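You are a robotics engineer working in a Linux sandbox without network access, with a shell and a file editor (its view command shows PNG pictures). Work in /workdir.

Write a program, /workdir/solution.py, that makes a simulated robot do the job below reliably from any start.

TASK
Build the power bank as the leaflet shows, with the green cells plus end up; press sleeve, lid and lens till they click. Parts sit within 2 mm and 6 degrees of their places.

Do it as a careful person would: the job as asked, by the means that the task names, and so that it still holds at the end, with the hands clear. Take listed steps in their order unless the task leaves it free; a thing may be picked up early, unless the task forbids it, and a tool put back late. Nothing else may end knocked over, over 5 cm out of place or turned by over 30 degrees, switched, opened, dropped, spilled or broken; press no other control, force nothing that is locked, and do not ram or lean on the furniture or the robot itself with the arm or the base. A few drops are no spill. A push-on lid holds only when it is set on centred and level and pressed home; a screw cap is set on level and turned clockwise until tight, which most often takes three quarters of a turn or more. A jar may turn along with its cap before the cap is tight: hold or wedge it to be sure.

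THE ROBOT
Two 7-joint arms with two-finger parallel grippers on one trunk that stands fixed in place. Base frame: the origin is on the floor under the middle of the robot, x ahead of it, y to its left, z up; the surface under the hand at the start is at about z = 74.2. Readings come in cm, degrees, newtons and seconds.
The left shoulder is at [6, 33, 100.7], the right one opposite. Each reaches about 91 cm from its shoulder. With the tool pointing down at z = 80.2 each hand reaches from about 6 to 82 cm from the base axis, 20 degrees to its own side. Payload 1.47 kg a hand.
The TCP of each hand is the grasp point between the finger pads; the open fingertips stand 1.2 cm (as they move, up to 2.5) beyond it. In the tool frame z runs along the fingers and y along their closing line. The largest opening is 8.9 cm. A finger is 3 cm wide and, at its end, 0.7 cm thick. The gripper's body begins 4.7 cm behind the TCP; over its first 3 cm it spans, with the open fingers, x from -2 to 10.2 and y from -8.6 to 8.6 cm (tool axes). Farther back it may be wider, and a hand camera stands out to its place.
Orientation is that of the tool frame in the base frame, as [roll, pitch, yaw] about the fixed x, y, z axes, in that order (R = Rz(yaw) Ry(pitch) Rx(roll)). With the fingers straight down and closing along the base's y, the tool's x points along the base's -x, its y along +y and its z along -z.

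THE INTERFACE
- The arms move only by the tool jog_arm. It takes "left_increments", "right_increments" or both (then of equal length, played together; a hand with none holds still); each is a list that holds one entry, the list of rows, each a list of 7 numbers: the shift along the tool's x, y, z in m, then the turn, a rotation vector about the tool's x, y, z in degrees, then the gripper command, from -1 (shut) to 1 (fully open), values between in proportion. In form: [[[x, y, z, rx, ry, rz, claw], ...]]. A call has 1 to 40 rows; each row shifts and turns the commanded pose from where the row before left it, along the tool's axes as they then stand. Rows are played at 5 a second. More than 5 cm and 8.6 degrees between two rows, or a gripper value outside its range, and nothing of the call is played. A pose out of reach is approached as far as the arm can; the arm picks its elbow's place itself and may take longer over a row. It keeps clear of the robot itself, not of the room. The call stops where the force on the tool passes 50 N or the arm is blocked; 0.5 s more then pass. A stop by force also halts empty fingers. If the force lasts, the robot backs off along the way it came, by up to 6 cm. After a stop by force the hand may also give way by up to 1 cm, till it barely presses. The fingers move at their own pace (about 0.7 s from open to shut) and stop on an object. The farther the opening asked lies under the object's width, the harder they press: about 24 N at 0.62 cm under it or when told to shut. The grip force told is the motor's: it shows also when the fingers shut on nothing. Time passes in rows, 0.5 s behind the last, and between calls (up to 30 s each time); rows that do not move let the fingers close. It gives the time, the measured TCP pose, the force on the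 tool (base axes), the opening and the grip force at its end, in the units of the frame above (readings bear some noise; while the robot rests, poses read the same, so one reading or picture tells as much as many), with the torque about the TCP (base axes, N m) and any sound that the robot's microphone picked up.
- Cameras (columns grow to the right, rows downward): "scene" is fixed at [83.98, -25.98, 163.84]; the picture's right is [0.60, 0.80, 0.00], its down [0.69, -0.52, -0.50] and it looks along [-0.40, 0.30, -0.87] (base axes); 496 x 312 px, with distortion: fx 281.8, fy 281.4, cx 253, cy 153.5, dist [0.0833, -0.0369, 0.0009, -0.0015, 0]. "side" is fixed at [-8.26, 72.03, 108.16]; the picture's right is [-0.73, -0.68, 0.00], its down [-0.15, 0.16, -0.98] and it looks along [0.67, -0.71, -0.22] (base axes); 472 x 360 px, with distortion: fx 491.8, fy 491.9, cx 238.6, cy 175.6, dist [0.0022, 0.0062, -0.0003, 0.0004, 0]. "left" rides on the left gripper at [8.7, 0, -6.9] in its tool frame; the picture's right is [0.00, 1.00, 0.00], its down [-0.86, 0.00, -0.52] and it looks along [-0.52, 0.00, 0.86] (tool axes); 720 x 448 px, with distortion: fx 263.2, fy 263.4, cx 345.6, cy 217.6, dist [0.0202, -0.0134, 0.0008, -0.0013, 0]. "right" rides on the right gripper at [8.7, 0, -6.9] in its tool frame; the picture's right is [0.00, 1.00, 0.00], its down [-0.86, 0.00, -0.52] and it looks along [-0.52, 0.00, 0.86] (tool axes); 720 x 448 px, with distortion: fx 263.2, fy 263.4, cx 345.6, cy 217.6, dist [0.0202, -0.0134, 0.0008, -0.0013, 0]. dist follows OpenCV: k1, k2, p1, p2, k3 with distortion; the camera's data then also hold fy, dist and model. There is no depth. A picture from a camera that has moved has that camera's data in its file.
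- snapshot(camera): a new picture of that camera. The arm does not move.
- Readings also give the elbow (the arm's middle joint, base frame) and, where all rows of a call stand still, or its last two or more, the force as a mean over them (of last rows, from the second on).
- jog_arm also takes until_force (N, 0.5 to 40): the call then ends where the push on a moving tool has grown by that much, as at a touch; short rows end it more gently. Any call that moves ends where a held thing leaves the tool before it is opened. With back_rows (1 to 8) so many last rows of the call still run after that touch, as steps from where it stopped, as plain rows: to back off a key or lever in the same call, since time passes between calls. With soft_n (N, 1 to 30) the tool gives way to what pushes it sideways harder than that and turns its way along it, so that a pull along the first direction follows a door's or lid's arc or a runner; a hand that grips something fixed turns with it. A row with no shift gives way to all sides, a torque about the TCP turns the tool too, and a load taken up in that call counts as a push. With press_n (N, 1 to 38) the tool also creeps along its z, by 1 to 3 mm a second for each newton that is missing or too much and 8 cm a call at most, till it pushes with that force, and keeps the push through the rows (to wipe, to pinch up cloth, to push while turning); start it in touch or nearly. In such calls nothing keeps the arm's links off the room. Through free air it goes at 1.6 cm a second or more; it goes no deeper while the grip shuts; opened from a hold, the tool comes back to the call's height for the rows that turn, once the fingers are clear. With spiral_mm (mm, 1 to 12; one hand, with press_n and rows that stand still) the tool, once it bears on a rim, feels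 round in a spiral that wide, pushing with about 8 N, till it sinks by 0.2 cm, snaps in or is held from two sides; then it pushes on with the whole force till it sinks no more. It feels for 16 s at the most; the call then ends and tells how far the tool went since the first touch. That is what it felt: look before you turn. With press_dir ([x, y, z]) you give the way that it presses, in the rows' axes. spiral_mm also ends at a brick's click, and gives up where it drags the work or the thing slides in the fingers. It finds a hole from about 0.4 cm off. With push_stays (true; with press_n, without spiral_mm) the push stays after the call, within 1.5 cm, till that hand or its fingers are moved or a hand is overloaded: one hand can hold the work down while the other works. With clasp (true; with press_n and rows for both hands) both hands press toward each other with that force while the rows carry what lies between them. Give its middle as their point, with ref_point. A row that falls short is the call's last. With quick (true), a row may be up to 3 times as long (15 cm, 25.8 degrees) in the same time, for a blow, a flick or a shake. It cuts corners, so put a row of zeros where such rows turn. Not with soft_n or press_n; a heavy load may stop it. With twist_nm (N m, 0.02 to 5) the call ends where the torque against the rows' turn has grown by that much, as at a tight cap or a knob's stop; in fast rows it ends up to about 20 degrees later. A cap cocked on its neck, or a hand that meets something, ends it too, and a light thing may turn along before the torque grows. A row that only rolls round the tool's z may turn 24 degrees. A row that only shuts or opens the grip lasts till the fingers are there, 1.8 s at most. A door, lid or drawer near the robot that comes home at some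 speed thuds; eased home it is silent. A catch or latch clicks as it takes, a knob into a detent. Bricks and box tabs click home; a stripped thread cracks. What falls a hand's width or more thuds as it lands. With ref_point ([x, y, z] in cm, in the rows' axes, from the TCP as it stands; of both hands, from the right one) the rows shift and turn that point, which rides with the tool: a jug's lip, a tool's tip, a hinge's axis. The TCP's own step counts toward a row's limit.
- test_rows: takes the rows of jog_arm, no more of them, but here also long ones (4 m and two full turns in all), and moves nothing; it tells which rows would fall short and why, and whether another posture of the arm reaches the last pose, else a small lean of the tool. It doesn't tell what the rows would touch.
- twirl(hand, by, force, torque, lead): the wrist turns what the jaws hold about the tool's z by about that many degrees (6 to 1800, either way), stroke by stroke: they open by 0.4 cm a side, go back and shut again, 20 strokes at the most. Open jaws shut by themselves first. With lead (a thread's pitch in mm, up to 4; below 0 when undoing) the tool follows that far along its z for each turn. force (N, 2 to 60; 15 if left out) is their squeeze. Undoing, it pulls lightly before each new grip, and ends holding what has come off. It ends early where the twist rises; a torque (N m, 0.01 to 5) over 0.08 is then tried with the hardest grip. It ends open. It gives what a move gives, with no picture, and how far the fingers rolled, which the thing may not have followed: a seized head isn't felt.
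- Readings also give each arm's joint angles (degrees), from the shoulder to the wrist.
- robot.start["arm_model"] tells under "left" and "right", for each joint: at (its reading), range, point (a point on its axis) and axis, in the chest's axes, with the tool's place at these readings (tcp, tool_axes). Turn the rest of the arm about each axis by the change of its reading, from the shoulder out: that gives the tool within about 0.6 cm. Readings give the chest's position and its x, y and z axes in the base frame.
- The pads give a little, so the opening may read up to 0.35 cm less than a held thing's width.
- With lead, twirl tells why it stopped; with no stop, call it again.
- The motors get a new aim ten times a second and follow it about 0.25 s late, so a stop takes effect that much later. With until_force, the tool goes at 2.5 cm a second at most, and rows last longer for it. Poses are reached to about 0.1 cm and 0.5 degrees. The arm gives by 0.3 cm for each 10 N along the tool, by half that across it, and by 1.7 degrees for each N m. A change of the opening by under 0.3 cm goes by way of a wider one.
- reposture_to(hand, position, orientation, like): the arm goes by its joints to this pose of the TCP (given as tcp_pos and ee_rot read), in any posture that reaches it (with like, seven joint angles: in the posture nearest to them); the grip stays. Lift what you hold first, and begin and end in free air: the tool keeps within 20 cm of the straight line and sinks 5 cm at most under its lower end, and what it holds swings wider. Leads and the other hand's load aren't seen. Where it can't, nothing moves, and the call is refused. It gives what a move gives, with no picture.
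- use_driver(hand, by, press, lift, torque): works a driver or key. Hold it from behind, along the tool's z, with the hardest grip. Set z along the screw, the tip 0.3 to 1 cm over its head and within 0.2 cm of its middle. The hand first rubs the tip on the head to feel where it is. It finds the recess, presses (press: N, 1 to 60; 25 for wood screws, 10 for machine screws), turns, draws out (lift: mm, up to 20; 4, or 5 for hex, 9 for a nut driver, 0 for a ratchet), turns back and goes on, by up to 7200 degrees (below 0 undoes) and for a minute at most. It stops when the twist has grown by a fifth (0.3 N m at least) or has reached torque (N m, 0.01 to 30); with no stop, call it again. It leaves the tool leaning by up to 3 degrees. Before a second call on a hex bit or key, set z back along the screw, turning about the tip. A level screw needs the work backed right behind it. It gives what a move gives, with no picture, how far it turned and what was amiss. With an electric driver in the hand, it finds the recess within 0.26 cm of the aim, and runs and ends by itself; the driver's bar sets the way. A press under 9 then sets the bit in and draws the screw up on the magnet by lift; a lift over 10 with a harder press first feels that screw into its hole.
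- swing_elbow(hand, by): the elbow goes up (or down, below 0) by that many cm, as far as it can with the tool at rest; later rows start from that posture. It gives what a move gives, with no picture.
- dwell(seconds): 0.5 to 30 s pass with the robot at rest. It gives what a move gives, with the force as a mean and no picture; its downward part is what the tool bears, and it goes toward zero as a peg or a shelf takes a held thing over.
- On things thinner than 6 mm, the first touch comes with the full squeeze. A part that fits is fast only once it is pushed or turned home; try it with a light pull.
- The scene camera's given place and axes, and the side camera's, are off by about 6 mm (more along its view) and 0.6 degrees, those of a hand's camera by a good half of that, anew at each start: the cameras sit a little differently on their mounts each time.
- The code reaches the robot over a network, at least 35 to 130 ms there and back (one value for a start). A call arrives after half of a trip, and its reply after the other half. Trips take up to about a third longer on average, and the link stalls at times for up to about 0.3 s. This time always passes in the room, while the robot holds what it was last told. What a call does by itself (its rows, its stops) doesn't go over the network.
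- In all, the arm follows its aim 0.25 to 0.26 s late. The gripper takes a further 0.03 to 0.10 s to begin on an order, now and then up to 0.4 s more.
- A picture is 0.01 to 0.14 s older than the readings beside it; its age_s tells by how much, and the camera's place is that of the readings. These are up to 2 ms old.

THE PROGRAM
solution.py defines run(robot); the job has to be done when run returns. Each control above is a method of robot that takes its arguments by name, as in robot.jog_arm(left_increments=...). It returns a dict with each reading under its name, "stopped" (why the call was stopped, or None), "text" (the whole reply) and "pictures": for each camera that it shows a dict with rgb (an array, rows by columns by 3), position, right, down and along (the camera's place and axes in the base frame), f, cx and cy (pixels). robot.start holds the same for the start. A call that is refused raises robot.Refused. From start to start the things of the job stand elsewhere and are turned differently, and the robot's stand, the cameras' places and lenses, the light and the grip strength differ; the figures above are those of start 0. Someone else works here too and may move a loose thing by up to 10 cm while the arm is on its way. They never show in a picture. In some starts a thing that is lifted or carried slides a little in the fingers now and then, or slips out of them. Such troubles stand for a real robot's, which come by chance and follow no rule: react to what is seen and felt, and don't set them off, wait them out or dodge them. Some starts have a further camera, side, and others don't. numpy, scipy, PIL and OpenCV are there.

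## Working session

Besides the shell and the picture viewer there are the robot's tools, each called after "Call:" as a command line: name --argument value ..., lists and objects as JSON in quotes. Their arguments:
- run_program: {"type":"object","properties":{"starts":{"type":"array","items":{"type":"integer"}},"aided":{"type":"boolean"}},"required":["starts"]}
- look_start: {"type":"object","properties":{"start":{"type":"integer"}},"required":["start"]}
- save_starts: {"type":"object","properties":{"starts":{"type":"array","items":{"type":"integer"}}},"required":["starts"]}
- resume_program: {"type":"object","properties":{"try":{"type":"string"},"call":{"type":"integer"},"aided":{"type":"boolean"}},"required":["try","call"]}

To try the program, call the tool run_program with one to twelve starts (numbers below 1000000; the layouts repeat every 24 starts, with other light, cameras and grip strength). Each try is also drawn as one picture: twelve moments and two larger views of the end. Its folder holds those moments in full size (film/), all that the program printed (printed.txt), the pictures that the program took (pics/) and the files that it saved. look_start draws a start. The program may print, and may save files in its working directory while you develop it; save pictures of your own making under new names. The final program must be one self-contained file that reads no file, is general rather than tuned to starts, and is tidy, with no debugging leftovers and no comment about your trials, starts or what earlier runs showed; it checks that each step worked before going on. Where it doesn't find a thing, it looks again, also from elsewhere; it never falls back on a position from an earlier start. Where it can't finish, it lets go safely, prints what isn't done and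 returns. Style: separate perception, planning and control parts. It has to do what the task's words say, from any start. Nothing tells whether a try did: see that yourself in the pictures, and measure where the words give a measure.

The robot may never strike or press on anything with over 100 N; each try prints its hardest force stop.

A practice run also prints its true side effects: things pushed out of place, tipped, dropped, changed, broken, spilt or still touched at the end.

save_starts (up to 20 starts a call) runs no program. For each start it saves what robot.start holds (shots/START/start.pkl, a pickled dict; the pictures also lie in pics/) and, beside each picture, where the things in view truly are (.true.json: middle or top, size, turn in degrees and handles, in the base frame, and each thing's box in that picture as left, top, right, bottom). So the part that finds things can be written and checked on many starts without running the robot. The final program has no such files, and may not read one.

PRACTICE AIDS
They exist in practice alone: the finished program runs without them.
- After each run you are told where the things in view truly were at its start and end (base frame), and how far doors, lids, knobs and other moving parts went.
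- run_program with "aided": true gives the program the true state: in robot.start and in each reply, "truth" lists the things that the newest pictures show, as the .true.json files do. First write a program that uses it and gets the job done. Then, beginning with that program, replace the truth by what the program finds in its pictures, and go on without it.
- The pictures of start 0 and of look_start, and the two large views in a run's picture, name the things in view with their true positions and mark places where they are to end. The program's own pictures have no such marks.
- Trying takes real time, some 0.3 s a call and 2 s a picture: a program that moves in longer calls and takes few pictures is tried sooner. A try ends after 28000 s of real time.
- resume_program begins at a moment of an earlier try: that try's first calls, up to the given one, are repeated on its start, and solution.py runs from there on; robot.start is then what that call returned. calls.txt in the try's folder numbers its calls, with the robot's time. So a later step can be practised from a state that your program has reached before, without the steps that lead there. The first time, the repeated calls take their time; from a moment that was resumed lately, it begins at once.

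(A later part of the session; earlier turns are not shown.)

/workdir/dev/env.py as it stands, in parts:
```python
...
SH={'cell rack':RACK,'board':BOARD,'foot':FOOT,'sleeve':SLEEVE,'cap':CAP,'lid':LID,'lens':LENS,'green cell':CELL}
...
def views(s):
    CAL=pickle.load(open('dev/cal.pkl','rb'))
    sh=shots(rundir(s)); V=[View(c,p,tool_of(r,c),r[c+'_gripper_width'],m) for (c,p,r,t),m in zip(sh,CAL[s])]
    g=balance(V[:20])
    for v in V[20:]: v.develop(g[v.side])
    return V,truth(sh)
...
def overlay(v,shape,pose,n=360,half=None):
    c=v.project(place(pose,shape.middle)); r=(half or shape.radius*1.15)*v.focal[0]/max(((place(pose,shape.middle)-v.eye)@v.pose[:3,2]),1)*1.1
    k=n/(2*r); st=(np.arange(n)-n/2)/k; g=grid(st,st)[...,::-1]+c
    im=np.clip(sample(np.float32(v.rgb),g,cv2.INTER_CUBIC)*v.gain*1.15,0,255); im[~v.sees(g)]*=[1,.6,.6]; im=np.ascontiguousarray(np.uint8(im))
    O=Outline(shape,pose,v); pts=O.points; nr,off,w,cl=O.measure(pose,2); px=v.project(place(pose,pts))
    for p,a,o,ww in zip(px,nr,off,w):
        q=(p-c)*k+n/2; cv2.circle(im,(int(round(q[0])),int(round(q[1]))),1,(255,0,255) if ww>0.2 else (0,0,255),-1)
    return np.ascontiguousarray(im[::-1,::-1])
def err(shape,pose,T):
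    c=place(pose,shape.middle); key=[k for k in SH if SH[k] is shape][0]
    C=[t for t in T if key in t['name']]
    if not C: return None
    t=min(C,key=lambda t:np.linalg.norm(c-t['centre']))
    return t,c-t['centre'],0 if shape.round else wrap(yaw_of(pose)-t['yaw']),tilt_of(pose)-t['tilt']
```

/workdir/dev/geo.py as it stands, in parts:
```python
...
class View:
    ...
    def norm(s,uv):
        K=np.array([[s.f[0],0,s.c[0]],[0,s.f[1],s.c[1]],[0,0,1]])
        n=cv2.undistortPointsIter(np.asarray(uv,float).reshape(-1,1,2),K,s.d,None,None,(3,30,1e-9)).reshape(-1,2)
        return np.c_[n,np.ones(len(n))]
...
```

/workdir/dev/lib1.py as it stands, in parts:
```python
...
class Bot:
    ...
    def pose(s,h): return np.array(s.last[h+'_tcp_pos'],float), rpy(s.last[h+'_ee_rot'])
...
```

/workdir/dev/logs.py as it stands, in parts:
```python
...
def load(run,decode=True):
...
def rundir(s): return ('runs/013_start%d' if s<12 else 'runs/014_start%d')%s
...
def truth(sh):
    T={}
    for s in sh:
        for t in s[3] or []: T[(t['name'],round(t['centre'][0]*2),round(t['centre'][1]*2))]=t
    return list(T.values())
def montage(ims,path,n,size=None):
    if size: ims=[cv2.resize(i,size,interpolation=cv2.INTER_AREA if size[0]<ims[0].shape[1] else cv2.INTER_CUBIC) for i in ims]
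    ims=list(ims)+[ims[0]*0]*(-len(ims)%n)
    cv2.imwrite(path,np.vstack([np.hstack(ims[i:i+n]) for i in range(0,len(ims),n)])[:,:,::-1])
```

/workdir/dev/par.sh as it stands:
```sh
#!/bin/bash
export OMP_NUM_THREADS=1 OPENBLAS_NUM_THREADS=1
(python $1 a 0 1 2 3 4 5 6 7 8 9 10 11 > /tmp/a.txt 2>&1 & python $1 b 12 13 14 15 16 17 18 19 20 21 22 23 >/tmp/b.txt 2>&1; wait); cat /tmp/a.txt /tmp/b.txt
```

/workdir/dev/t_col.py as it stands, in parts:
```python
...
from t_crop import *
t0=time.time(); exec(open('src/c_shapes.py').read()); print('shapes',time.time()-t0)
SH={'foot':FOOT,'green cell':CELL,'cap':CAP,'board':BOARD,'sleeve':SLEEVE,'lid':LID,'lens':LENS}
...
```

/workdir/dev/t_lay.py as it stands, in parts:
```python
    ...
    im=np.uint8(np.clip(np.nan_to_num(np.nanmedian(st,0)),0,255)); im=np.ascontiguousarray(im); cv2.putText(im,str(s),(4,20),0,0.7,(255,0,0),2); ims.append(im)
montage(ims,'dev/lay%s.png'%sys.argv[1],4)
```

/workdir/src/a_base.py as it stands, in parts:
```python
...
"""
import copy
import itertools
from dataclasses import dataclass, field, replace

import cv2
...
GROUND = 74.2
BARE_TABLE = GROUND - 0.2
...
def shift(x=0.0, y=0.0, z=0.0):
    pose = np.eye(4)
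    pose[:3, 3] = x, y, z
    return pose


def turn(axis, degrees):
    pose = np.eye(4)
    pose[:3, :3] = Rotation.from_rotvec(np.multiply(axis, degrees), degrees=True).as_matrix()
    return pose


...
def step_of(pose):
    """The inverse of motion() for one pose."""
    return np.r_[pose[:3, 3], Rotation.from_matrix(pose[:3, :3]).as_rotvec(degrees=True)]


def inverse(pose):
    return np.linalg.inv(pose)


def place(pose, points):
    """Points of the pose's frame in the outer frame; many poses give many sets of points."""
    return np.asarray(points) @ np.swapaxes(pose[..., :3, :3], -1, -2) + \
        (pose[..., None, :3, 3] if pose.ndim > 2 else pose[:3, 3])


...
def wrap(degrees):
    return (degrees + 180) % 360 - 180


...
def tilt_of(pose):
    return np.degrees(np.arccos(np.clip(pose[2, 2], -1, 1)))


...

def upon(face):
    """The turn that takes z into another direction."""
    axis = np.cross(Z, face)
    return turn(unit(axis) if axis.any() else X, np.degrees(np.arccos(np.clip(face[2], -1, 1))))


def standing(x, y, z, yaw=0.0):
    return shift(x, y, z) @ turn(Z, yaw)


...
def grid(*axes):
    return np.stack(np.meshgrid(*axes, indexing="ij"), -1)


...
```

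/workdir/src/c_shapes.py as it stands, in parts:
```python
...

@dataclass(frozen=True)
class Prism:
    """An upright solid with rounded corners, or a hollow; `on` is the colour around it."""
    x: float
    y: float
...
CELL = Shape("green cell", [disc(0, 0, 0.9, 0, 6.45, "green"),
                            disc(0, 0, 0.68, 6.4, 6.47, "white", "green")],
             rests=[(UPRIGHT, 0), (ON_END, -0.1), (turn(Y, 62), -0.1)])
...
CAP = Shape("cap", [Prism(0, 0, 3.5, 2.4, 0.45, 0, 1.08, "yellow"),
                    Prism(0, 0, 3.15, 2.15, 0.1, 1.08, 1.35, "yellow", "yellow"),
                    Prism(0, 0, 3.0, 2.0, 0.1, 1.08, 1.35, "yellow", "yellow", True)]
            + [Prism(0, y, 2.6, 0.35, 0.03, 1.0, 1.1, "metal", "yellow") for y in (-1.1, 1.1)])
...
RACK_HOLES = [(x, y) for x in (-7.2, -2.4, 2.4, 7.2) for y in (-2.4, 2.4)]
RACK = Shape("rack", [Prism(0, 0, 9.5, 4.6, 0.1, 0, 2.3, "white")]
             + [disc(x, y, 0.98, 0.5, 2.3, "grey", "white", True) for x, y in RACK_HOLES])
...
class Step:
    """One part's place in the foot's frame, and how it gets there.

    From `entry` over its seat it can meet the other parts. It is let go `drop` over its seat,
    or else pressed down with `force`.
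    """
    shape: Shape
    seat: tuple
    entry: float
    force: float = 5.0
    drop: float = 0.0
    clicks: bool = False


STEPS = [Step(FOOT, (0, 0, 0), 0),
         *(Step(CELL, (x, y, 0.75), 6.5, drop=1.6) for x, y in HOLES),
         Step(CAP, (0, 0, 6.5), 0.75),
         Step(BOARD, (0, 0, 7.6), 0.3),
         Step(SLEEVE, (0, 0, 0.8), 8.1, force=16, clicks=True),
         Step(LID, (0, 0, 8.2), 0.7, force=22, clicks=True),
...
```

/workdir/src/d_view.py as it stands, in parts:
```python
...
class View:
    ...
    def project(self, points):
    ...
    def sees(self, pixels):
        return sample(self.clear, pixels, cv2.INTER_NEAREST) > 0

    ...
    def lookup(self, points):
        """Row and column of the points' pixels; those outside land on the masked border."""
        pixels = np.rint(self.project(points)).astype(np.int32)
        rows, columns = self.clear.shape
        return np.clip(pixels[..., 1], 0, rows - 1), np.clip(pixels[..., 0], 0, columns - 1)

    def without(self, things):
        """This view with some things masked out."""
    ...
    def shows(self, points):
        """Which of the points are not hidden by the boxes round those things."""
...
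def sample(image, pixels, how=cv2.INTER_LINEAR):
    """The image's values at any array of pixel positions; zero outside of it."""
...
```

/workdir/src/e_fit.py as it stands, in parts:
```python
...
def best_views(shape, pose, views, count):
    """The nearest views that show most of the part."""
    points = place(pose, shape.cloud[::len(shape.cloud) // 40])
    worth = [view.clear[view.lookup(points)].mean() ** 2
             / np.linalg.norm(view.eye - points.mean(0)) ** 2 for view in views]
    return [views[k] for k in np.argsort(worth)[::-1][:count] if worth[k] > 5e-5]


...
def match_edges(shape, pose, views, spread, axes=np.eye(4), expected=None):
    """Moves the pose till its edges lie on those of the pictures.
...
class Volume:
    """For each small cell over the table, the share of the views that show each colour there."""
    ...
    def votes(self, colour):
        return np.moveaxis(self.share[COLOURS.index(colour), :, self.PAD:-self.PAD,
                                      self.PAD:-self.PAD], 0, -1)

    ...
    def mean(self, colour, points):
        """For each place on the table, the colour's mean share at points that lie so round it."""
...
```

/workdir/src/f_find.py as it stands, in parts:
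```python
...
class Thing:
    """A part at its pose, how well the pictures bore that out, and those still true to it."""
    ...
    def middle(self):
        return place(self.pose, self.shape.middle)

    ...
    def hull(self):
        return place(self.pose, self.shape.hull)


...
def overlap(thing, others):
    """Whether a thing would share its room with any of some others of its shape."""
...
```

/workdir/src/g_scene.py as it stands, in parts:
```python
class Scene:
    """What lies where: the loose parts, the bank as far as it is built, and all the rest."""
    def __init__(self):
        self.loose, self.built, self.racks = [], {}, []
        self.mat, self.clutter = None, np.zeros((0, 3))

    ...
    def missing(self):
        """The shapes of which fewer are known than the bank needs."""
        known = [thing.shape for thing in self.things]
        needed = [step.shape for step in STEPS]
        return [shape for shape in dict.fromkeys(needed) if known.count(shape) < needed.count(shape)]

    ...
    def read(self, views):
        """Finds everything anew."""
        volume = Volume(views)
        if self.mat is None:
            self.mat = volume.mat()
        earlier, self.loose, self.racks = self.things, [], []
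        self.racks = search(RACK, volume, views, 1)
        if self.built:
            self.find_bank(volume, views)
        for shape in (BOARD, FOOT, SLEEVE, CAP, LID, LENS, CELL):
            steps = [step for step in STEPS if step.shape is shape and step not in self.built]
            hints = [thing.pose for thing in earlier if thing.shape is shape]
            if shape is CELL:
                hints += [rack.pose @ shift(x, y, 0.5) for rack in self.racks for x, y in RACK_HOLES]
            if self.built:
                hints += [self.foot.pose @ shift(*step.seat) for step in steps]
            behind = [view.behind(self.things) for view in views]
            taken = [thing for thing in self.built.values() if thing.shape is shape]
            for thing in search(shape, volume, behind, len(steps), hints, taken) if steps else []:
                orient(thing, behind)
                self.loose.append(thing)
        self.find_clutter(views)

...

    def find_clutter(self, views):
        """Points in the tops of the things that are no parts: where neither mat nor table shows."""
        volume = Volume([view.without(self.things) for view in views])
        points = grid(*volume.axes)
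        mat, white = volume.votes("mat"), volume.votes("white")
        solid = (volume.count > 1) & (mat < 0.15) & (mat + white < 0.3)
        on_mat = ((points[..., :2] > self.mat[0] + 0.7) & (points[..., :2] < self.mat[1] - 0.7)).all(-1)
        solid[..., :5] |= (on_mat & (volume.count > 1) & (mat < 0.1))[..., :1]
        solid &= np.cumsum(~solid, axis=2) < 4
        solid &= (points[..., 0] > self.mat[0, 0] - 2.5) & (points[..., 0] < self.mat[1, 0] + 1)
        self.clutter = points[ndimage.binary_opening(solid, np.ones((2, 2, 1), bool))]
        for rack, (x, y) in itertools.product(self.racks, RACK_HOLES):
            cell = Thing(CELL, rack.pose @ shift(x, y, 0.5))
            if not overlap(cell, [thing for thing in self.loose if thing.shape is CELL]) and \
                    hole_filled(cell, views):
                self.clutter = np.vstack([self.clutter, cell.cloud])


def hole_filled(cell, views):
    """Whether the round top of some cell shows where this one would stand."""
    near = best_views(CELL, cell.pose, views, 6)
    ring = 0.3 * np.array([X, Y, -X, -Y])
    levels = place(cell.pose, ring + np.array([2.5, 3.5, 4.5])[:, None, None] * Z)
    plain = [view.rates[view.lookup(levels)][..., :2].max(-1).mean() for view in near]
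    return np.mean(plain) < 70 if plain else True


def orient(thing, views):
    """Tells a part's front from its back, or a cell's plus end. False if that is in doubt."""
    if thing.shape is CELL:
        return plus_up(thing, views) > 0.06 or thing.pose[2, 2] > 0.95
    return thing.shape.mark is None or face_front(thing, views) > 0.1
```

View /workdir/start0/pics/000_scene.png

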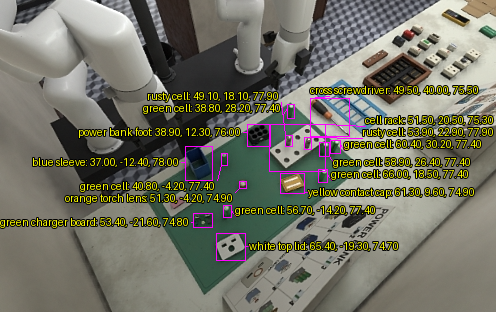

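```bash
cd /workdir; cat > dev/t_odd.py <<'E'
import sys; sys.path.insert(0,'dev')
from logs import *
TT={}
for s in range(24):
    L=load(rundir(s),False); T={}
    for n,k,r in L:
        if isinstance(r,dict):
            for t in r.get('truth') or []: T[(t['name'],round(t['centre'][0]*2),round(t['centre'][1]*2))]=t
    T=list(T.values()); TT[s]=T
    if s==0: print(T[0], [t for t in T if 'screw' in t['name']], set(t['name'] for t in T))
    print(s,[(t['name'][-10:],[round(v,1) for v in t['centre']],round(t['yaw']),round(t['tilt'])) for t in T if t['tilt']>3 and 'screw' not in t['name'] and 'leaf' not in t['name']])
pickle.dump(TT,open('dev/truth.pkl','wb'))
E
python dev/t_odd.py
```

```text
{'name': 'power bank foot', 'centre': [38.9, 12.3, 76.0], 'size': [7.6, 5.4, 3.6], 'yaw': 82.0, 'tilt': 0, 'foot_top_z': [74.2, 77.8]} [{'name': 'cross screwdriver', 'centre': [49.5, 40.0, 75.5], 'size': [20.4, 3.4, 3.1], 'yaw': 0.0, 'tilt': 0, 'foot_top_z': [74.0, 77.1], 'handles': [[43.9, 40.0, 75.5]]}] {'cross screwdriver', 'green cell', 'orange torch lens', 'green charger board', 'parts stand', 'blue sleeve', 'cell rack', 'yellow contact cap', 'rusty cell', 'blue face plate', 'power bank foot', 'white top lid', 'leaflet'}
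0 []
1 []
2 [('green cell', [75.6, 16.1, 74.9], 102, 90)]
3 [('green cell', [61.6, 40.1, 74.9], 110, 90)]
4 [('green cell', [45.0, 41.8, 76.4], 74, 59)]
5 [('green cell', [71.5, 14.8, 75.1], 93, 90), ('rger board', [56.4, -12.4, 75.1], 145, 6)]
6 [('green cell', [48.0, 36.9, 76.2], -130, 64)]
7 []
8 [('green cell', [71.6, 42.7, 74.9], 2, 90), ('rger board', [50.1, -5.2, 75.9], -165, 21)]
9 [('green cell', [57.7, 31.5, 74.9], -30, 90)]
10 []
11 [('rger board', [57.7, -39.4, 75.6], -40, 15)]
12 [('rger board', [43.2, -29.3, 75.2], 4, 6)]
13 []
14 [('rger board', [48.9, -33.1, 75.1], 50, 7)]
15 []
16 [('rger board', [48.0, -26.5, 75.4], 27, 20)]
17 [('green cell', [41.2, 16.1, 75.1], -96, 90)]
18 []
19 []
20 []
21 [('rger board', [46.3, -19.6, 75.1], -57, 4)]
22 [('green cell', [52.4, 31.9, 76.2], -113, 63), ('green cell', [70.0, 33.2, 74.9], 8, 90)]
23 [('green cell', [71.7, 41.8, 74.9], 176, 90)]
```

View /workdir/dev/laya.png

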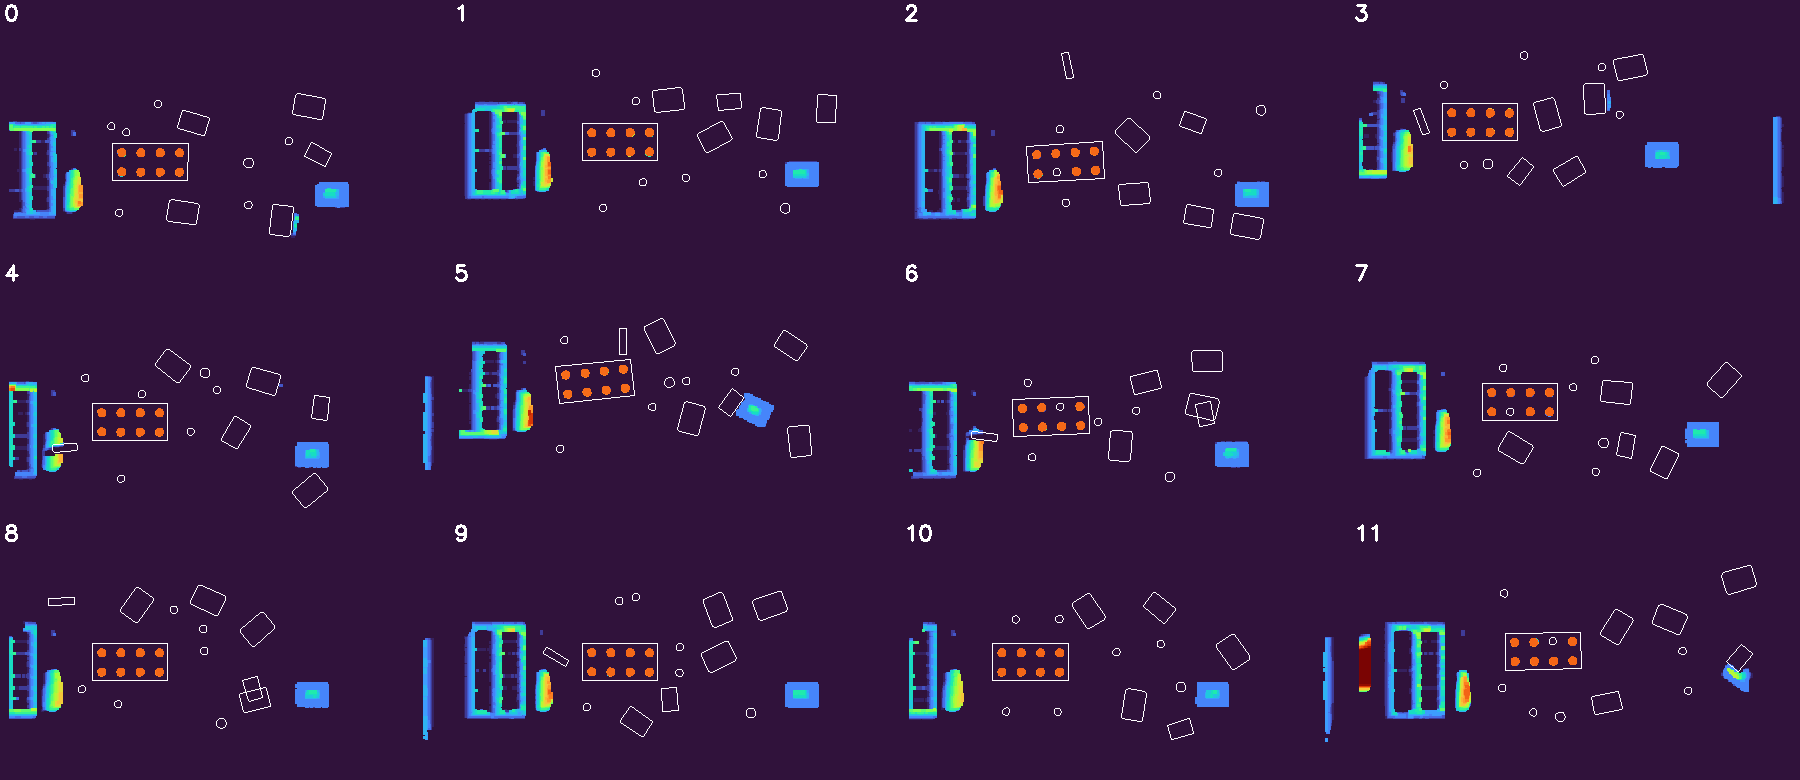

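```bash
cd /workdir; cat > dev/t_hole.py <<'E'
exec(open('dev/env.py').read())
R={**pickle.load(open('dev/scenea.pkl','rb')),**pickle.load(open('dev/sceneb.pkl','rb'))}
TT=pickle.load(open('dev/truth.pkl','rb'))
BY={s.name:s for s in SH.values()}
for s in map(int,sys.argv[2:]):
    V,T=views(s); mat,cl,th=R[s]; th=[Thing(BY[n],p,q) for n,p,q in th]; rack=th[0]
    o=[]
    for x,y in RACK_HOLES:
        c=Thing(CELL,rack.pose@shift(x,y,0.5))
        hole=Thing(CELL,c.pose); near=best_views(CELL,c.pose,V[:20],6)
        # share of views in which the line of sight through the cell's upper part meets plain rack or mat
        lv=place(c.pose,0.4*np.array([X,Y,-X,-Y,0*X])+np.array([3.0,4.0,5.0])[:,None,None]*Z).reshape(-1,3)
        vals=np.array([v.rates[v.lookup(lv)][...,:2].max(-1) for v in near])
        tt=[t['name'][0] for t in T if 'cell' in t['name'] and 'rack' not in t['name'] and np.linalg.norm(c.middle-t['centre'])<0.8]
        o.append((tt[0] if tt else '.')+'%d/%d'%(vals.mean(),100*match_edges(CELL,c.pose,near,(0.05,0.05,0.05,1,1,1))[1]))
    lf=[t for t in TT[s] if t['name']=='leaflet'][0]
    far=max((t for t in th),key=lambda t:t.hull[:,0].max())
    print(s,' '.join(o),'| mat',mat.ravel(),'leaf',lf['centre'],lf['size'],lf['yaw'],lf['tilt'],'far',far.shape.name,far.hull[:,0].max().round(1),far.middle[1].round(),flush=True)
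E
dev/par.sh dev/t_hole.py
```

```text
0 .54/30 .63/25 .49/30 r31/54 r37/58 .62/32 .43/40 .56/33 | mat [ 33.67 -32.33  71.33  33.  ] leaf [82.8, -7.0, 87.3] [42.0, 19.3, 26.5] -86.0 0 far lid 68.6 -19.0
1 .57/30 .52/31 .53/31 r30/55 r45/58 .46/29 .33/31 .51/30 | mat [ 39.   -37.    76.33  28.33] leaf [88.6, -7.5, 87.3] [42.0, 19.3, 26.5] -94.0 0 far green cell 74.6 22.0
2 .56/28 .59/27 .57/27 r25/56 r42/57 g14/83 .55/33 .66/27 | mat [ 34.   -37.    71.33  28.33] leaf [85.3, -11.7, 87.3] [42.0, 19.3, 26.5] -89.0 0 far green cell 78.9 16.0
3 .43/34 .39/38 .38/33 r59/48 r46/48 .46/36 .65/23 .52/33 | mat [ 43.67 -27.33  81.33  38.33] leaf [95.3, 1.9, 87.3] [42.0, 19.3, 26.5] -93.0 0 far green cell 79.1 14.0
4 .47/30 .67/25 .53/32 r28/54 r52/55 .58/33 .43/36 .60/32 | mat [ 33.67 -27.33  71.33  38.  ] leaf [84.3, 3.2, 87.3] [42.0, 19.3, 26.5] -92.0 0 far foot 69.7 15.0
5 .52/31 .48/34 .41/38 r41/55 r51/55 .31/37 .52/31 .48/33 | mat [ 43.67 -32.    81.    33.  ] leaf [93.5, -6.5, 87.3] [42.0, 19.3, 26.5] -91.0 0 far sleeve 77.4 6.0
6 .58/28 .60/25 g31/78 r26/46 r46/44 .55/32 .43/39 .53/34 | mat [ 34. -32.  71.  33.] leaf [83.2, 0.2, 87.3] [42.0, 19.3, 26.5] -87.0 0 far sleeve 69.5 -19.0
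7 .58/29 .55/29 .53/34 r28/47 r52/49 g25/77 .38/39 .54/30 | mat [ 38.67 -37.33  76.33  28.33] leaf [87.6, -1.2, 87.3] [42.0, 19.3, 26.5] -94.0 0 far green cell 67.9 -3.0
8 .38/39 .46/33 .32/37 r41/55 r51/58 .40/33 .50/33 .41/36 | mat [ 38.67 -27.33  76.33  38.  ] leaf [90.3, 0.8, 87.3] [42.0, 19.3, 26.5] -98.0 0 far lid 75.7 6.0
9 .57/28 .54/31 .55/32 r27/54 r43/55 .48/29 .35/37 .53/30 | mat [ 38.67 -37.    76.33  28.  ] leaf [90.4, -15.0, 87.3] [42.0, 19.3, 26.5] -85.0 0 far lid 74.2 -22.0
10 .40/37 .49/32 .39/37 r41/52 r53/60 .43/39 .52/33 .45/34 | mat [ 38.67 -27.33  76.33  38.  ] leaf [90.4, 13.7, 87.3] [42.0, 19.3, 26.5] -89.0 0 far cap 74.0 -7.0
11 .71/26 .60/27 g11/80 r34/48 r32/48 .58/26 .47/29 .44/32 | mat [ 38.67 -42.33  76.    23.  ] leaf [87.2, -1.1, 87.3] [42.0, 19.3, 26.5] -92.0 0 far sleeve 80.6 -39.0
12 .54/29 .64/25 .48/31 r33/50 r46/54 .65/32 .45/39 .63/34 | mat [ 33.67 -32.33  71.33  33.  ] leaf [85.3, -9.7, 87.3] [42.0, 19.3, 26.5] -89.0 0 far sleeve 70.4 -1.0
13 .39/39 .44/31 g40/77 r39/54 r33/61 g44/85 .57/32 .45/38 | mat [ 39.   -32.    76.33  33.33] leaf [92.6, 6.8, 87.3] [42.0, 19.3, 26.5] -89.0 0 far green cell 73.9 19.0
14 .57/26 .56/34 .58/29 r24/51 r20/54 g17/80 .36/32 .54/30 | mat [ 38.67 -37.33  76.33  28.33] leaf [88.5, -3.9, 87.3] [42.0, 19.3, 26.5] -93.0 0 far cap 75.1 -29.0
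15 .42/36 .38/40 .37/35 r55/55 r43/55 .47/40 .57/30 .50/35 | mat [ 44. -27.  81.  38.] leaf [95.7, 10.2, 87.3] [42.0, 19.3, 26.5] -97.0 0 far green cell 78.5 37.0
16 .57/29 .69/26 .58/31 r32/53 r46/57 .60/39 .41/38 .62/34 | mat [ 33.67 -27.33  71.33  38.33] leaf [85.2, 11.2, 87.3] [42.0, 19.3, 26.5] -92.0 0 far sleeve 72.3 10.0
17 .55/30 .58/31 .54/28 r19/58 r25/61 .75/25 .56/32 .62/32 | mat [ 39.   -37.    76.33  28.33] leaf [91.4, -3.0, 87.3] [42.0, 19.3, 26.5] -89.0 0 far lid 77.1 -9.0
18 .85/18 .76/23 .81/21 r23/61 r27/54 .56/30 .60/27 .44/32 | mat [ 48.67 -42.    86.33  23.33] leaf [98.1, -15.8, 87.3] [42.0, 19.3, 26.5] -88.0 0 far sleeve 84.2 -27.0
19 .55/30 .50/29 g33/81 r30/55 r52/62 .40/35 .51/34 .45/36 | mat [ 38.67 -37.    76.    28.  ] leaf [88.7, -5.5, 87.3] [42.0, 19.3, 26.5] -85.0 0 far lens 74.0 16.0
20 .52/32 .59/29 .38/39 r36/52 r58/59 .50/32 .45/40 .40/38 | mat [ 39.   -32.33  76.33  33.33] leaf [88.0, -2.8, 87.3] [42.0, 19.3, 26.5] -93.0 0 far lid 75.4 -24.0
21 .67/24 .57/28 .54/34 r33/46 r50/47 g43/78 .43/32 .36/36 | mat [ 43.67 -32.33  81.33  33.33] leaf [95.3, 0.0, 87.3] [42.0, 19.3, 26.5] -93.0 0 far green cell 82.0 9.0
22 .57/28 .55/29 .55/34 r22/52 r44/53 .48/30 .38/37 .54/30 | mat [ 39.   -37.33  76.33  28.  ] leaf [90.2, -7.4, 87.3] [42.0, 19.3, 26.5] -82.0 0 far foot 72.6 -3.0
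23 .42/35 .38/39 .36/34 r55/49 r54/46 .44/39 .59/29 .49/33 | mat [ 43.67 -27.33  81.33  38.33] leaf [95.9, -3.0, 87.3] [42.0, 19.3, 26.5] -84.0 0 far green cell 81.9 13.0
```

```bash
cd /workdir; cat > dev/t_leaf.py <<'E'
exec(open('dev/env.py').read())
R={**pickle.load(open('dev/scenea.pkl','rb')),**pickle.load(open('dev/sceneb.pkl','rb'))}
ims=[]
for s in (7,20,0,19,23,2):
    V,T=views(s); mat=R[s][0]; x0=mat[1,0]
    P=grid(np.arange(x0+14,x0-6,-0.1),np.arange(40,-40,-0.1),[GROUND-0.2])[:,:,0]
    acc=np.zeros(P.shape); w=np.zeros(P.shape[:2])
    for v in V:
        px=v.project(P); ww=v.sees(px)/np.linalg.norm(P-v.eye,axis=-1)**16*1e20
        acc+=sample(np.float32(v.rgb),px)*v.gain*ww[...,None]; w+=ww
    im=np.ascontiguousarray(np.uint8(np.clip(acc/(w[...,None]+1e-30),0,255)))
    for d,c in ((0,(255,0,255)),(3,(255,0,0))): cv2.line(im,(0,int((14-d)*10)),(800,int((14-d)*10)),c,1)
    cv2.putText(im,str(s),(4,20),0,0.7,(255,0,0),2); ims.append(im)
montage(ims,'dev/x.png',2)
E
python dev/t_leaf.py
```

```text
(no output)
```

View /workdir/dev/x.png

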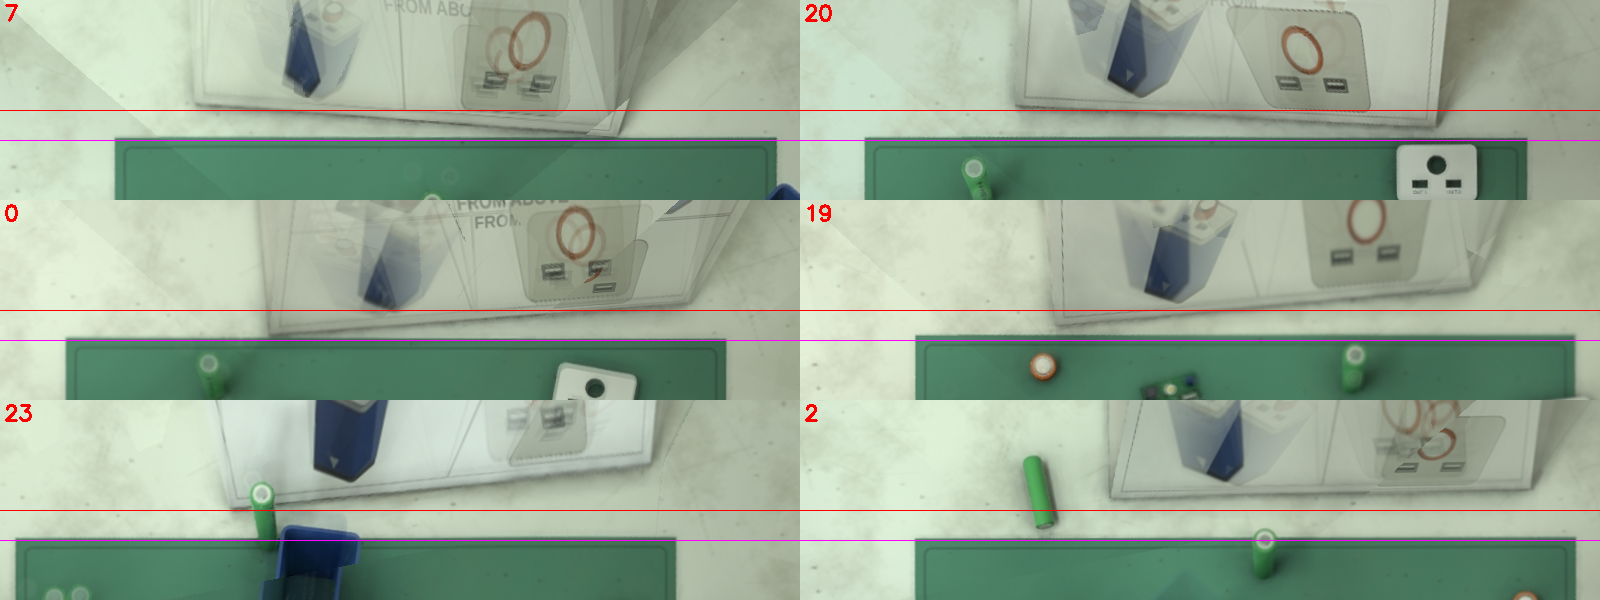

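```bash
cd /workdir; cat > dev/t_leaf2.py <<'E'
exec(open('dev/env.py').read())
R={**pickle.load(open('dev/scenea.pkl','rb')),**pickle.load(open('dev/sceneb.pkl','rb'))}
TT=pickle.load(open('dev/truth.pkl','rb'))
LEAFLET_WIDTH=42
def find_leaflet(views, mat):
    xs, ys = mat[1, 0] + np.arange(-4, 14, 0.1), np.arange(-45, 45, 0.5)
    points = grid(xs, ys, [BARE_TABLE])[:, :, 0]
    total, weights = np.zeros((2, len(xs), len(ys)))
    for view in views:
        pixels = view.project(points)
        light = np.log(sample(view.rgb, pixels)[..., 1] + 8.0)
        dark = np.minimum(np.roll(light, 6, 0), np.roll(light, -6, 0)) - light
        weight = ndimage.minimum_filter1d(view.sees(pixels), 13, 0) * (30 / np.linalg.norm(points - view.eye, axis=-1)) ** 4
        total, weights = total + weight * np.clip(dark, -0.05, 0.15), weights + weight
    dark = np.float32(total / (weights + 0.02) * (xs > mat[1, 0] + 0.3)[:, None])
    found = []
    for yaw in np.arange(-10, 10.1, 0.5):
        slant = -ys * np.tan(np.radians(yaw))
        lines = sample(dark, grid(np.arange(len(xs)), np.arange(len(ys)))[..., ::-1] + np.outer(slant * 10, [0, 1]))
        score = ndimage.uniform_filter1d(lines, 2 * LEAFLET_WIDTH, 1, mode="constant")
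        i, j = np.unravel_index(score.argmax(), score.shape)
        found.append((score[i, j], xs[i] + slant[j], ys[j], yaw))
    return max(found),dark
ims=[]
for s in map(int,sys.argv[2:]):
    V,T=views(s); mat=R[s][0]; t0=time.time(); (sc,x,y,yaw),dark=find_leaflet(V[:20],mat)
    lf=[t for t in TT[s] if t['name']=='leaflet'][0]
    e=place(standing(*lf['centre'],lf['yaw']+90),[-9.65,0,0])
    print(s,'%.3f'%sc,np.array([x-e[0],y-e[1],yaw-lf['yaw']-90]),'%.1fs'%(time.time()-t0),flush=True)
E
dev/par.sh dev/t_leaf2.py
```

```text
0 0.090 [ 0.6  -6.83  0.5 ] 0.1s
1 0.123 [0.31 0.33 0.  ] 0.1s
2 0.118 [ 0.19 -0.13  0.  ] 0.1s
3 0.126 [ 0.32  0.09 -0.5 ] 0.1s
4 0.119 [ 0.25  0.46 -0.5 ] 0.1s
5 0.127 [0.24 0.33 0.  ] 0.1s
6 0.103 [ 0.14  0.31 -0.5 ] 0.1s
7 0.108 [0.67 5.03 0.  ] 0.1s
8 0.130 [0.24 0.36 0.  ] 0.1s
9 0.128 [ 0.21 -0.16 -0.5 ] 0.1s
10 0.129 [0.22 0.47 0.5 ] 0.1s
11 0.116 [0.33 0.26 0.  ] 0.1s
12 0.109 [ 0.26 -0.13  0.  ] 0.1s
13 0.132 [ 0.32  0.37 -0.5 ] 0.1s
14 0.129 [0.31 0.39 0.  ] 0.1s
15 0.124 [0.29 0.12 0.  ] 0.1s
16 0.099 [0.2  0.46 0.  ] 0.1s
17 0.131 [0.33 0.17 0.  ] 0.1s
18 0.093 [0.48 0.14 0.5 ] 0.1s
19 0.130 [0.14 0.34 0.  ] 0.1s
20 0.127 [0.37 0.29 0.  ] 0.1s
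21 0.120 [ 0.39 -0.01  0.5 ] 0.1s
22 0.124 [ 0.43 -0.26  0.5 ] 0.1s
23 0.106 [ 0.32  0.01 -0.5 ] 0.1s
```

```bash
cd /workdir; python - <<'E'
import re
def sub(f,a,b,c=1):
    s=open(f).read(); assert a in s,(f,a); open(f,'w').write(s.replace(a,b,c))
sub('src/a_base.py','import copy\nimport itertools\n','import copy\nimport functools\nimport itertools\n')
sub('src/a_base.py','''def upon(face):''','''def angle_between(a, b):
    return float(np.linalg.norm(step_of(inverse(a) @ b)[3:]))


def untwisted(pose, like):
    """The pose turned about its own z, to come as near as it can to another."""
    seen = like[:3, :3].T @ pose[:3, :3]
    return pose @ turn(Z, np.degrees(np.arctan2(seen[0, 1] - seen[1, 0], seen[0, 0] + seen[1, 1])))


def upon(face):''')
sub('src/c_shapes.py','''

@dataclass(frozen=True)
class Step:''','''LEAFLET_WIDTH, LEAFLET_HEIGHT, LEAFLET_LEAN = 42.0, 27.0, 66.0


@dataclass(frozen=True)
class Step:''')
sub('src/c_shapes.py','''    From `entry` over its seat it can meet the other parts. It is let go `drop` over its seat,
    or else pressed down with `force`.''','''    At `entry` over its seat it begins to fit into or round the others. It is let go `drop` over
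    its seat, or else pressed down with `force`.''')
sub('src/c_shapes.py','6.5, drop=1.6)','2.85, drop=1.6)')
sub('src/c_shapes.py','(0, 0, 0.8), 8.1,','(0, 0, 0.8), 7.05,')
s=open('src/g_scene.py').read()
s=s.replace('''        self.loose, self.built, self.racks = [], {}, []
        self.mat, self.clutter = None, np.zeros((0, 3))''','''        self.loose, self.built, self.racks, self.doubtful = [], {}, [], []
        self.mat, self.leaflet, self.pack, self.clutter = None, None, None, np.zeros((0, 3))''')
s=s.replace('''            self.mat = volume.mat()
        earlier, self.loose, self.racks = self.things, [], []
''','''            self.mat = volume.mat()
            self.leaflet = find_leaflet(views, self.mat[1, 0])
        earlier, self.loose, self.doubtful = self.things, [], []
''')
s=s.replace('''                orient(thing, behind)
                self.loose.append(thing)''','''                if not orient(thing, behind) or thing.quality < 0.68 or tilt_of(thing.pose) > 3:
                    self.doubtful.append(thing)
                self.loose.append(thing)''')
a=s.index('    def find_clutter'); b=s.index('def orient(')
s=s[:a]+'''    def find_clutter(self, views):
        """Points in the things that are no parts: where neither mat nor table shows.

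        What lies about is taken to be no higher than it is wide.
        """
        volume = Volume([view.without(self.things) for view in views])
        points = grid(*volume.axes)
        mat, white = volume.votes("mat"), volume.votes("white")
        inside = np.minimum(points[..., :2] - self.mat[0], self.mat[1] - points[..., :2])
        solid = (mat < 0.15) & (mat + white < 0.3)
        solid[..., :5] |= ((inside.min(-1) > 0.7) & (mat < 0.1))[..., :1]
        solid &= (volume.count > 1) & (inside[..., 0] > -2)
        solid &= np.cumsum(~solid, axis=2) < 4
        solid = ndimage.binary_opening(solid, np.ones((2, 2, 1), bool))
        across = ndimage.maximum_filter(ndimage.distance_transform_edt(solid[..., 4]), 13)
        solid &= points[..., 2] < GROUND + np.maximum(1.8 * volume.CELL * across, 1.5)[..., None]
        self.clutter = points[solid]
        for rack, (x, y) in itertools.product(self.racks, RACK_HOLES):
            cell = Thing(CELL, rack.pose @ shift(x, y, 0.5))
            near = best_views(CELL, cell.pose, views, 6)
            if not overlap(cell, [thing for thing in self.loose if thing.shape is CELL]) and \\
                    match_edges(CELL, cell.pose, near, np.divide(FREE, 8))[1] > 0.39:
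                self.clutter = np.vstack([self.clutter, cell.cloud])


def find_leaflet(views, beyond):
    """The middle of the leaflet's lower edge: the darkest thin line of its length behind the mat."""
    xs, ys = beyond + np.arange(-4, 14, 0.1), np.arange(-45, 45, 0.5)
    points = grid(xs, ys, [BARE_TABLE])[:, :, 0]
    total, weights = np.zeros((2, len(xs), len(ys)))
    for view in views:
        pixels = view.project(points)
        light = np.log(sample(view.rgb, pixels)[..., 1] + 8.0)
        dark = np.minimum(np.roll(light, 6, 0), np.roll(light, -6, 0)) - light
        weight = ndimage.minimum_filter1d(view.sees(pixels), 13, 0) * \\
            (30 / np.linalg.norm(points - view.eye, axis=-1)) ** 4
        total, weights = total + weight * np.clip(dark, -0.05, 0.15), weights + weight
    dark = np.float32(total / (weights + 0.02))
    dark[xs < beyond + 0.9] = 0.03
    found = []
    for yaw in np.arange(-10, 10.1, 0.5):
        slant = -ys * np.tan(np.radians(yaw))
        pixels = np.indices(dark.shape)[::-1].transpose(1, 2, 0) + np.outer(slant / 0.1, [0, 1])
        score = ndimage.uniform_filter1d(sample(dark, pixels), int(LEAFLET_WIDTH / 0.5), 1)
        i, j = np.unravel_index(score.argmax(), score.shape)
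        found.append((score[i, j], xs[i] + slant[j] - 0.4, ys[j], BARE_TABLE, yaw))
    return standing(*max(found)[1:])


'''+s[b:]
open('src/g_scene.py','w').write(s)
E
cat > dev/t_scene.py <<'E'
exec(open('dev/env.py').read())
ims=[]; R={}; TT=pickle.load(open('dev/truth.pkl','rb'))
for s in map(int,sys.argv[2:]):
    V,T=views(s); t0=time.time(); S=Scene(); S.read(V[:20]); o=[]; d=[f.shape.name for f in S.doubtful]
    if S.doubtful or S.missing(): S.read(V)
    for f in S.things:
        t,e,ey,et=err(f.shape,f.pose,T)
        if f.shape in (CAP,RACK): ey=wrap(2*ey)/2
        if f.shape is CELL: et=min(abs(et),abs(180-tilt_of(f.pose)-t['tilt']))
        if not(np.linalg.norm(e[:2])<0.17 and abs(e[2])<0.2 and abs(ey)<2.5 and abs(et)<4) or f.quality<0.65: o.append('%s %.2f %s y%.0f t%.0f'%(f.shape.name,f.quality,e,ey,et))
    lf=[t for t in TT[s] if t['name']=='leaflet'][0]
    print(s,'%.0fs'%(time.time()-t0),[m.name for m in S.missing()],o,'doubt',d,'leaf',(S.leaflet[:3,3]-place(standing(*lf['centre'],lf['yaw']+90),[-9.65,0,0]))[:2].round(1),flush=True)
    R[s]=(S.mat,S.clutter,[(f.shape.name,f.pose,f.quality) for f in S.things],S.leaflet)
    H=np.zeros((260,450)); 
    for pts,sg in [(S.clutter,1)]: np.maximum.at(H,(np.clip((92-pts[:,0])*4,0,259).astype(int),np.clip((58-pts[:,1])*4,0,449).astype(int)),pts[:,2]-74)
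    im=cv2.applyColorMap(np.uint8(np.clip(cv2.dilate(H,np.ones((2,2)))*28,0,255)),cv2.COLORMAP_TURBO)[:,:,::-1].copy()
    for f in S.things: cv2.polylines(im,[cv2.convexHull(np.int32(np.c_[(58-f.hull[:,1])*4,(92-f.hull[:,0])*4]))],True,(255,255,255),1)
    l=place(S.leaflet,[[0,21,0],[0,-21,0]]); cv2.polylines(im,[np.int32(np.c_[(58-l[:,1])*4,(92-l[:,0])*4])],True,(255,255,0),1)
    cv2.putText(im,str(s),(4,20),0,0.7,(255,255,255),2); ims.append(im)
montage(ims,'dev/lay%s.png'%sys.argv[1],4); pickle.dump(R,open('dev/scene%s.pkl'%sys.argv[1],'wb'))
E
timeout 570 dev/par.sh dev/t_scene.py
```

```text
0 43s [] [] doubt ['lens'] leaf [-0.3  0.2]
1 18s [] [] doubt [] leaf [-0.1  0.3]
2 35s [] [] doubt ['green cell'] leaf [-0.2 -0.1]
3 36s [] [] doubt ['green cell'] leaf [-0.1  0.1]
4 43s [] [] doubt ['green cell'] leaf [-0.1  0.5]
5 43s [] ['lid 0.81 [17.08 48.99  1.02] y90 t16', 'green cell 0.75 [ 0.06 -0.13 -0.13] y0 t6'] doubt ['board', 'green cell'] leaf [-0.2  0.3]
6 37s [] ['green cell 0.85 [-0.03 -0.01 -0.22] y0 t4'] doubt ['green cell'] leaf [-0.3  0.3]
7 33s [] [] doubt [] leaf [-0.1  0. ]
8 64s [] [] doubt ['board', 'green cell'] leaf [-0.2  0.4]
9 78s [] [] doubt ['green cell'] leaf [-0.2 -0.2]
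10 39s [] [] doubt [] leaf [-0.2  0.5]
11 65s [] [] doubt ['board'] leaf [-0.1  0.3]
12 40s [] ['board 0.81 [-0.03 -0.11 -0.04] y-0 t-6'] doubt ['board'] leaf [-0.1 -0.1]
13 17s [] [] doubt [] leaf [-0.1  0.4]
14 36s [] [] doubt ['board'] leaf [-0.1  0.4]
15 17s [] [] doubt [] leaf [-0.1  0.1]
16 36s [] [] doubt ['board'] leaf [-0.2  0.5]
17 41s [] [] doubt ['green cell'] leaf [-0.1  0.2]
18 42s [] ['rack 0.61 [0.1  0.04 0.42] y-0 t8', 'lid 0.95 [-0.01 -0.14 -0.21] y-0 t0'] doubt ['sleeve'] leaf [0.1 0.1]
19 16s [] [] doubt [] leaf [-0.3  0.3]
20 24s [] [] doubt [] leaf [-0.   0.3]
21 32s [] ['board 0.75 [-0.01 -0.03 -0.24] y-1 t-4'] doubt [] leaf [-0. -0.]
22 59s [] ['lens 0.86 [ 0.04 -0.05  0.26] y0 t0'] doubt ['green cell', 'green cell'] leaf [ 0.  -0.3]
23 71s [] [] doubt ['green cell'] leaf [-0.1  0. ]
```

```bash
cd /workdir; cat > dev/t_x.py <<'E'
exec(open('dev/env.py').read())
R=pickle.load(open('dev/scenea.pkl','rb'))
V,T=views(5); print(R[5][0],R[5][3][:3,3])
pose=[p for n,p,q in R[5][2] if n=='lid'][0]; print(pose[:3,3],[t for t in T if 'lid' in t['name']])
near=best_views(LID,pose,V,6); print(len(near))
montage([overlay(v,LID,pose,260,half=7) for v in near],'dev/x.png',6)
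E
python dev/t_x.py
```

```text
[[ 43.67 -32.  ]
 [ 81.    33.  ]] [83.7 -6.  74. ]
[64.02 19.49 75.24] [{'name': 'white top lid', 'centre': [46.8, -29.5, 74.7], 'size': [7.6, 5.4, 1.0], 'yaw': -175.0, 'tilt': 0, 'foot_top_z': [74.2, 75.2]}]
6
```

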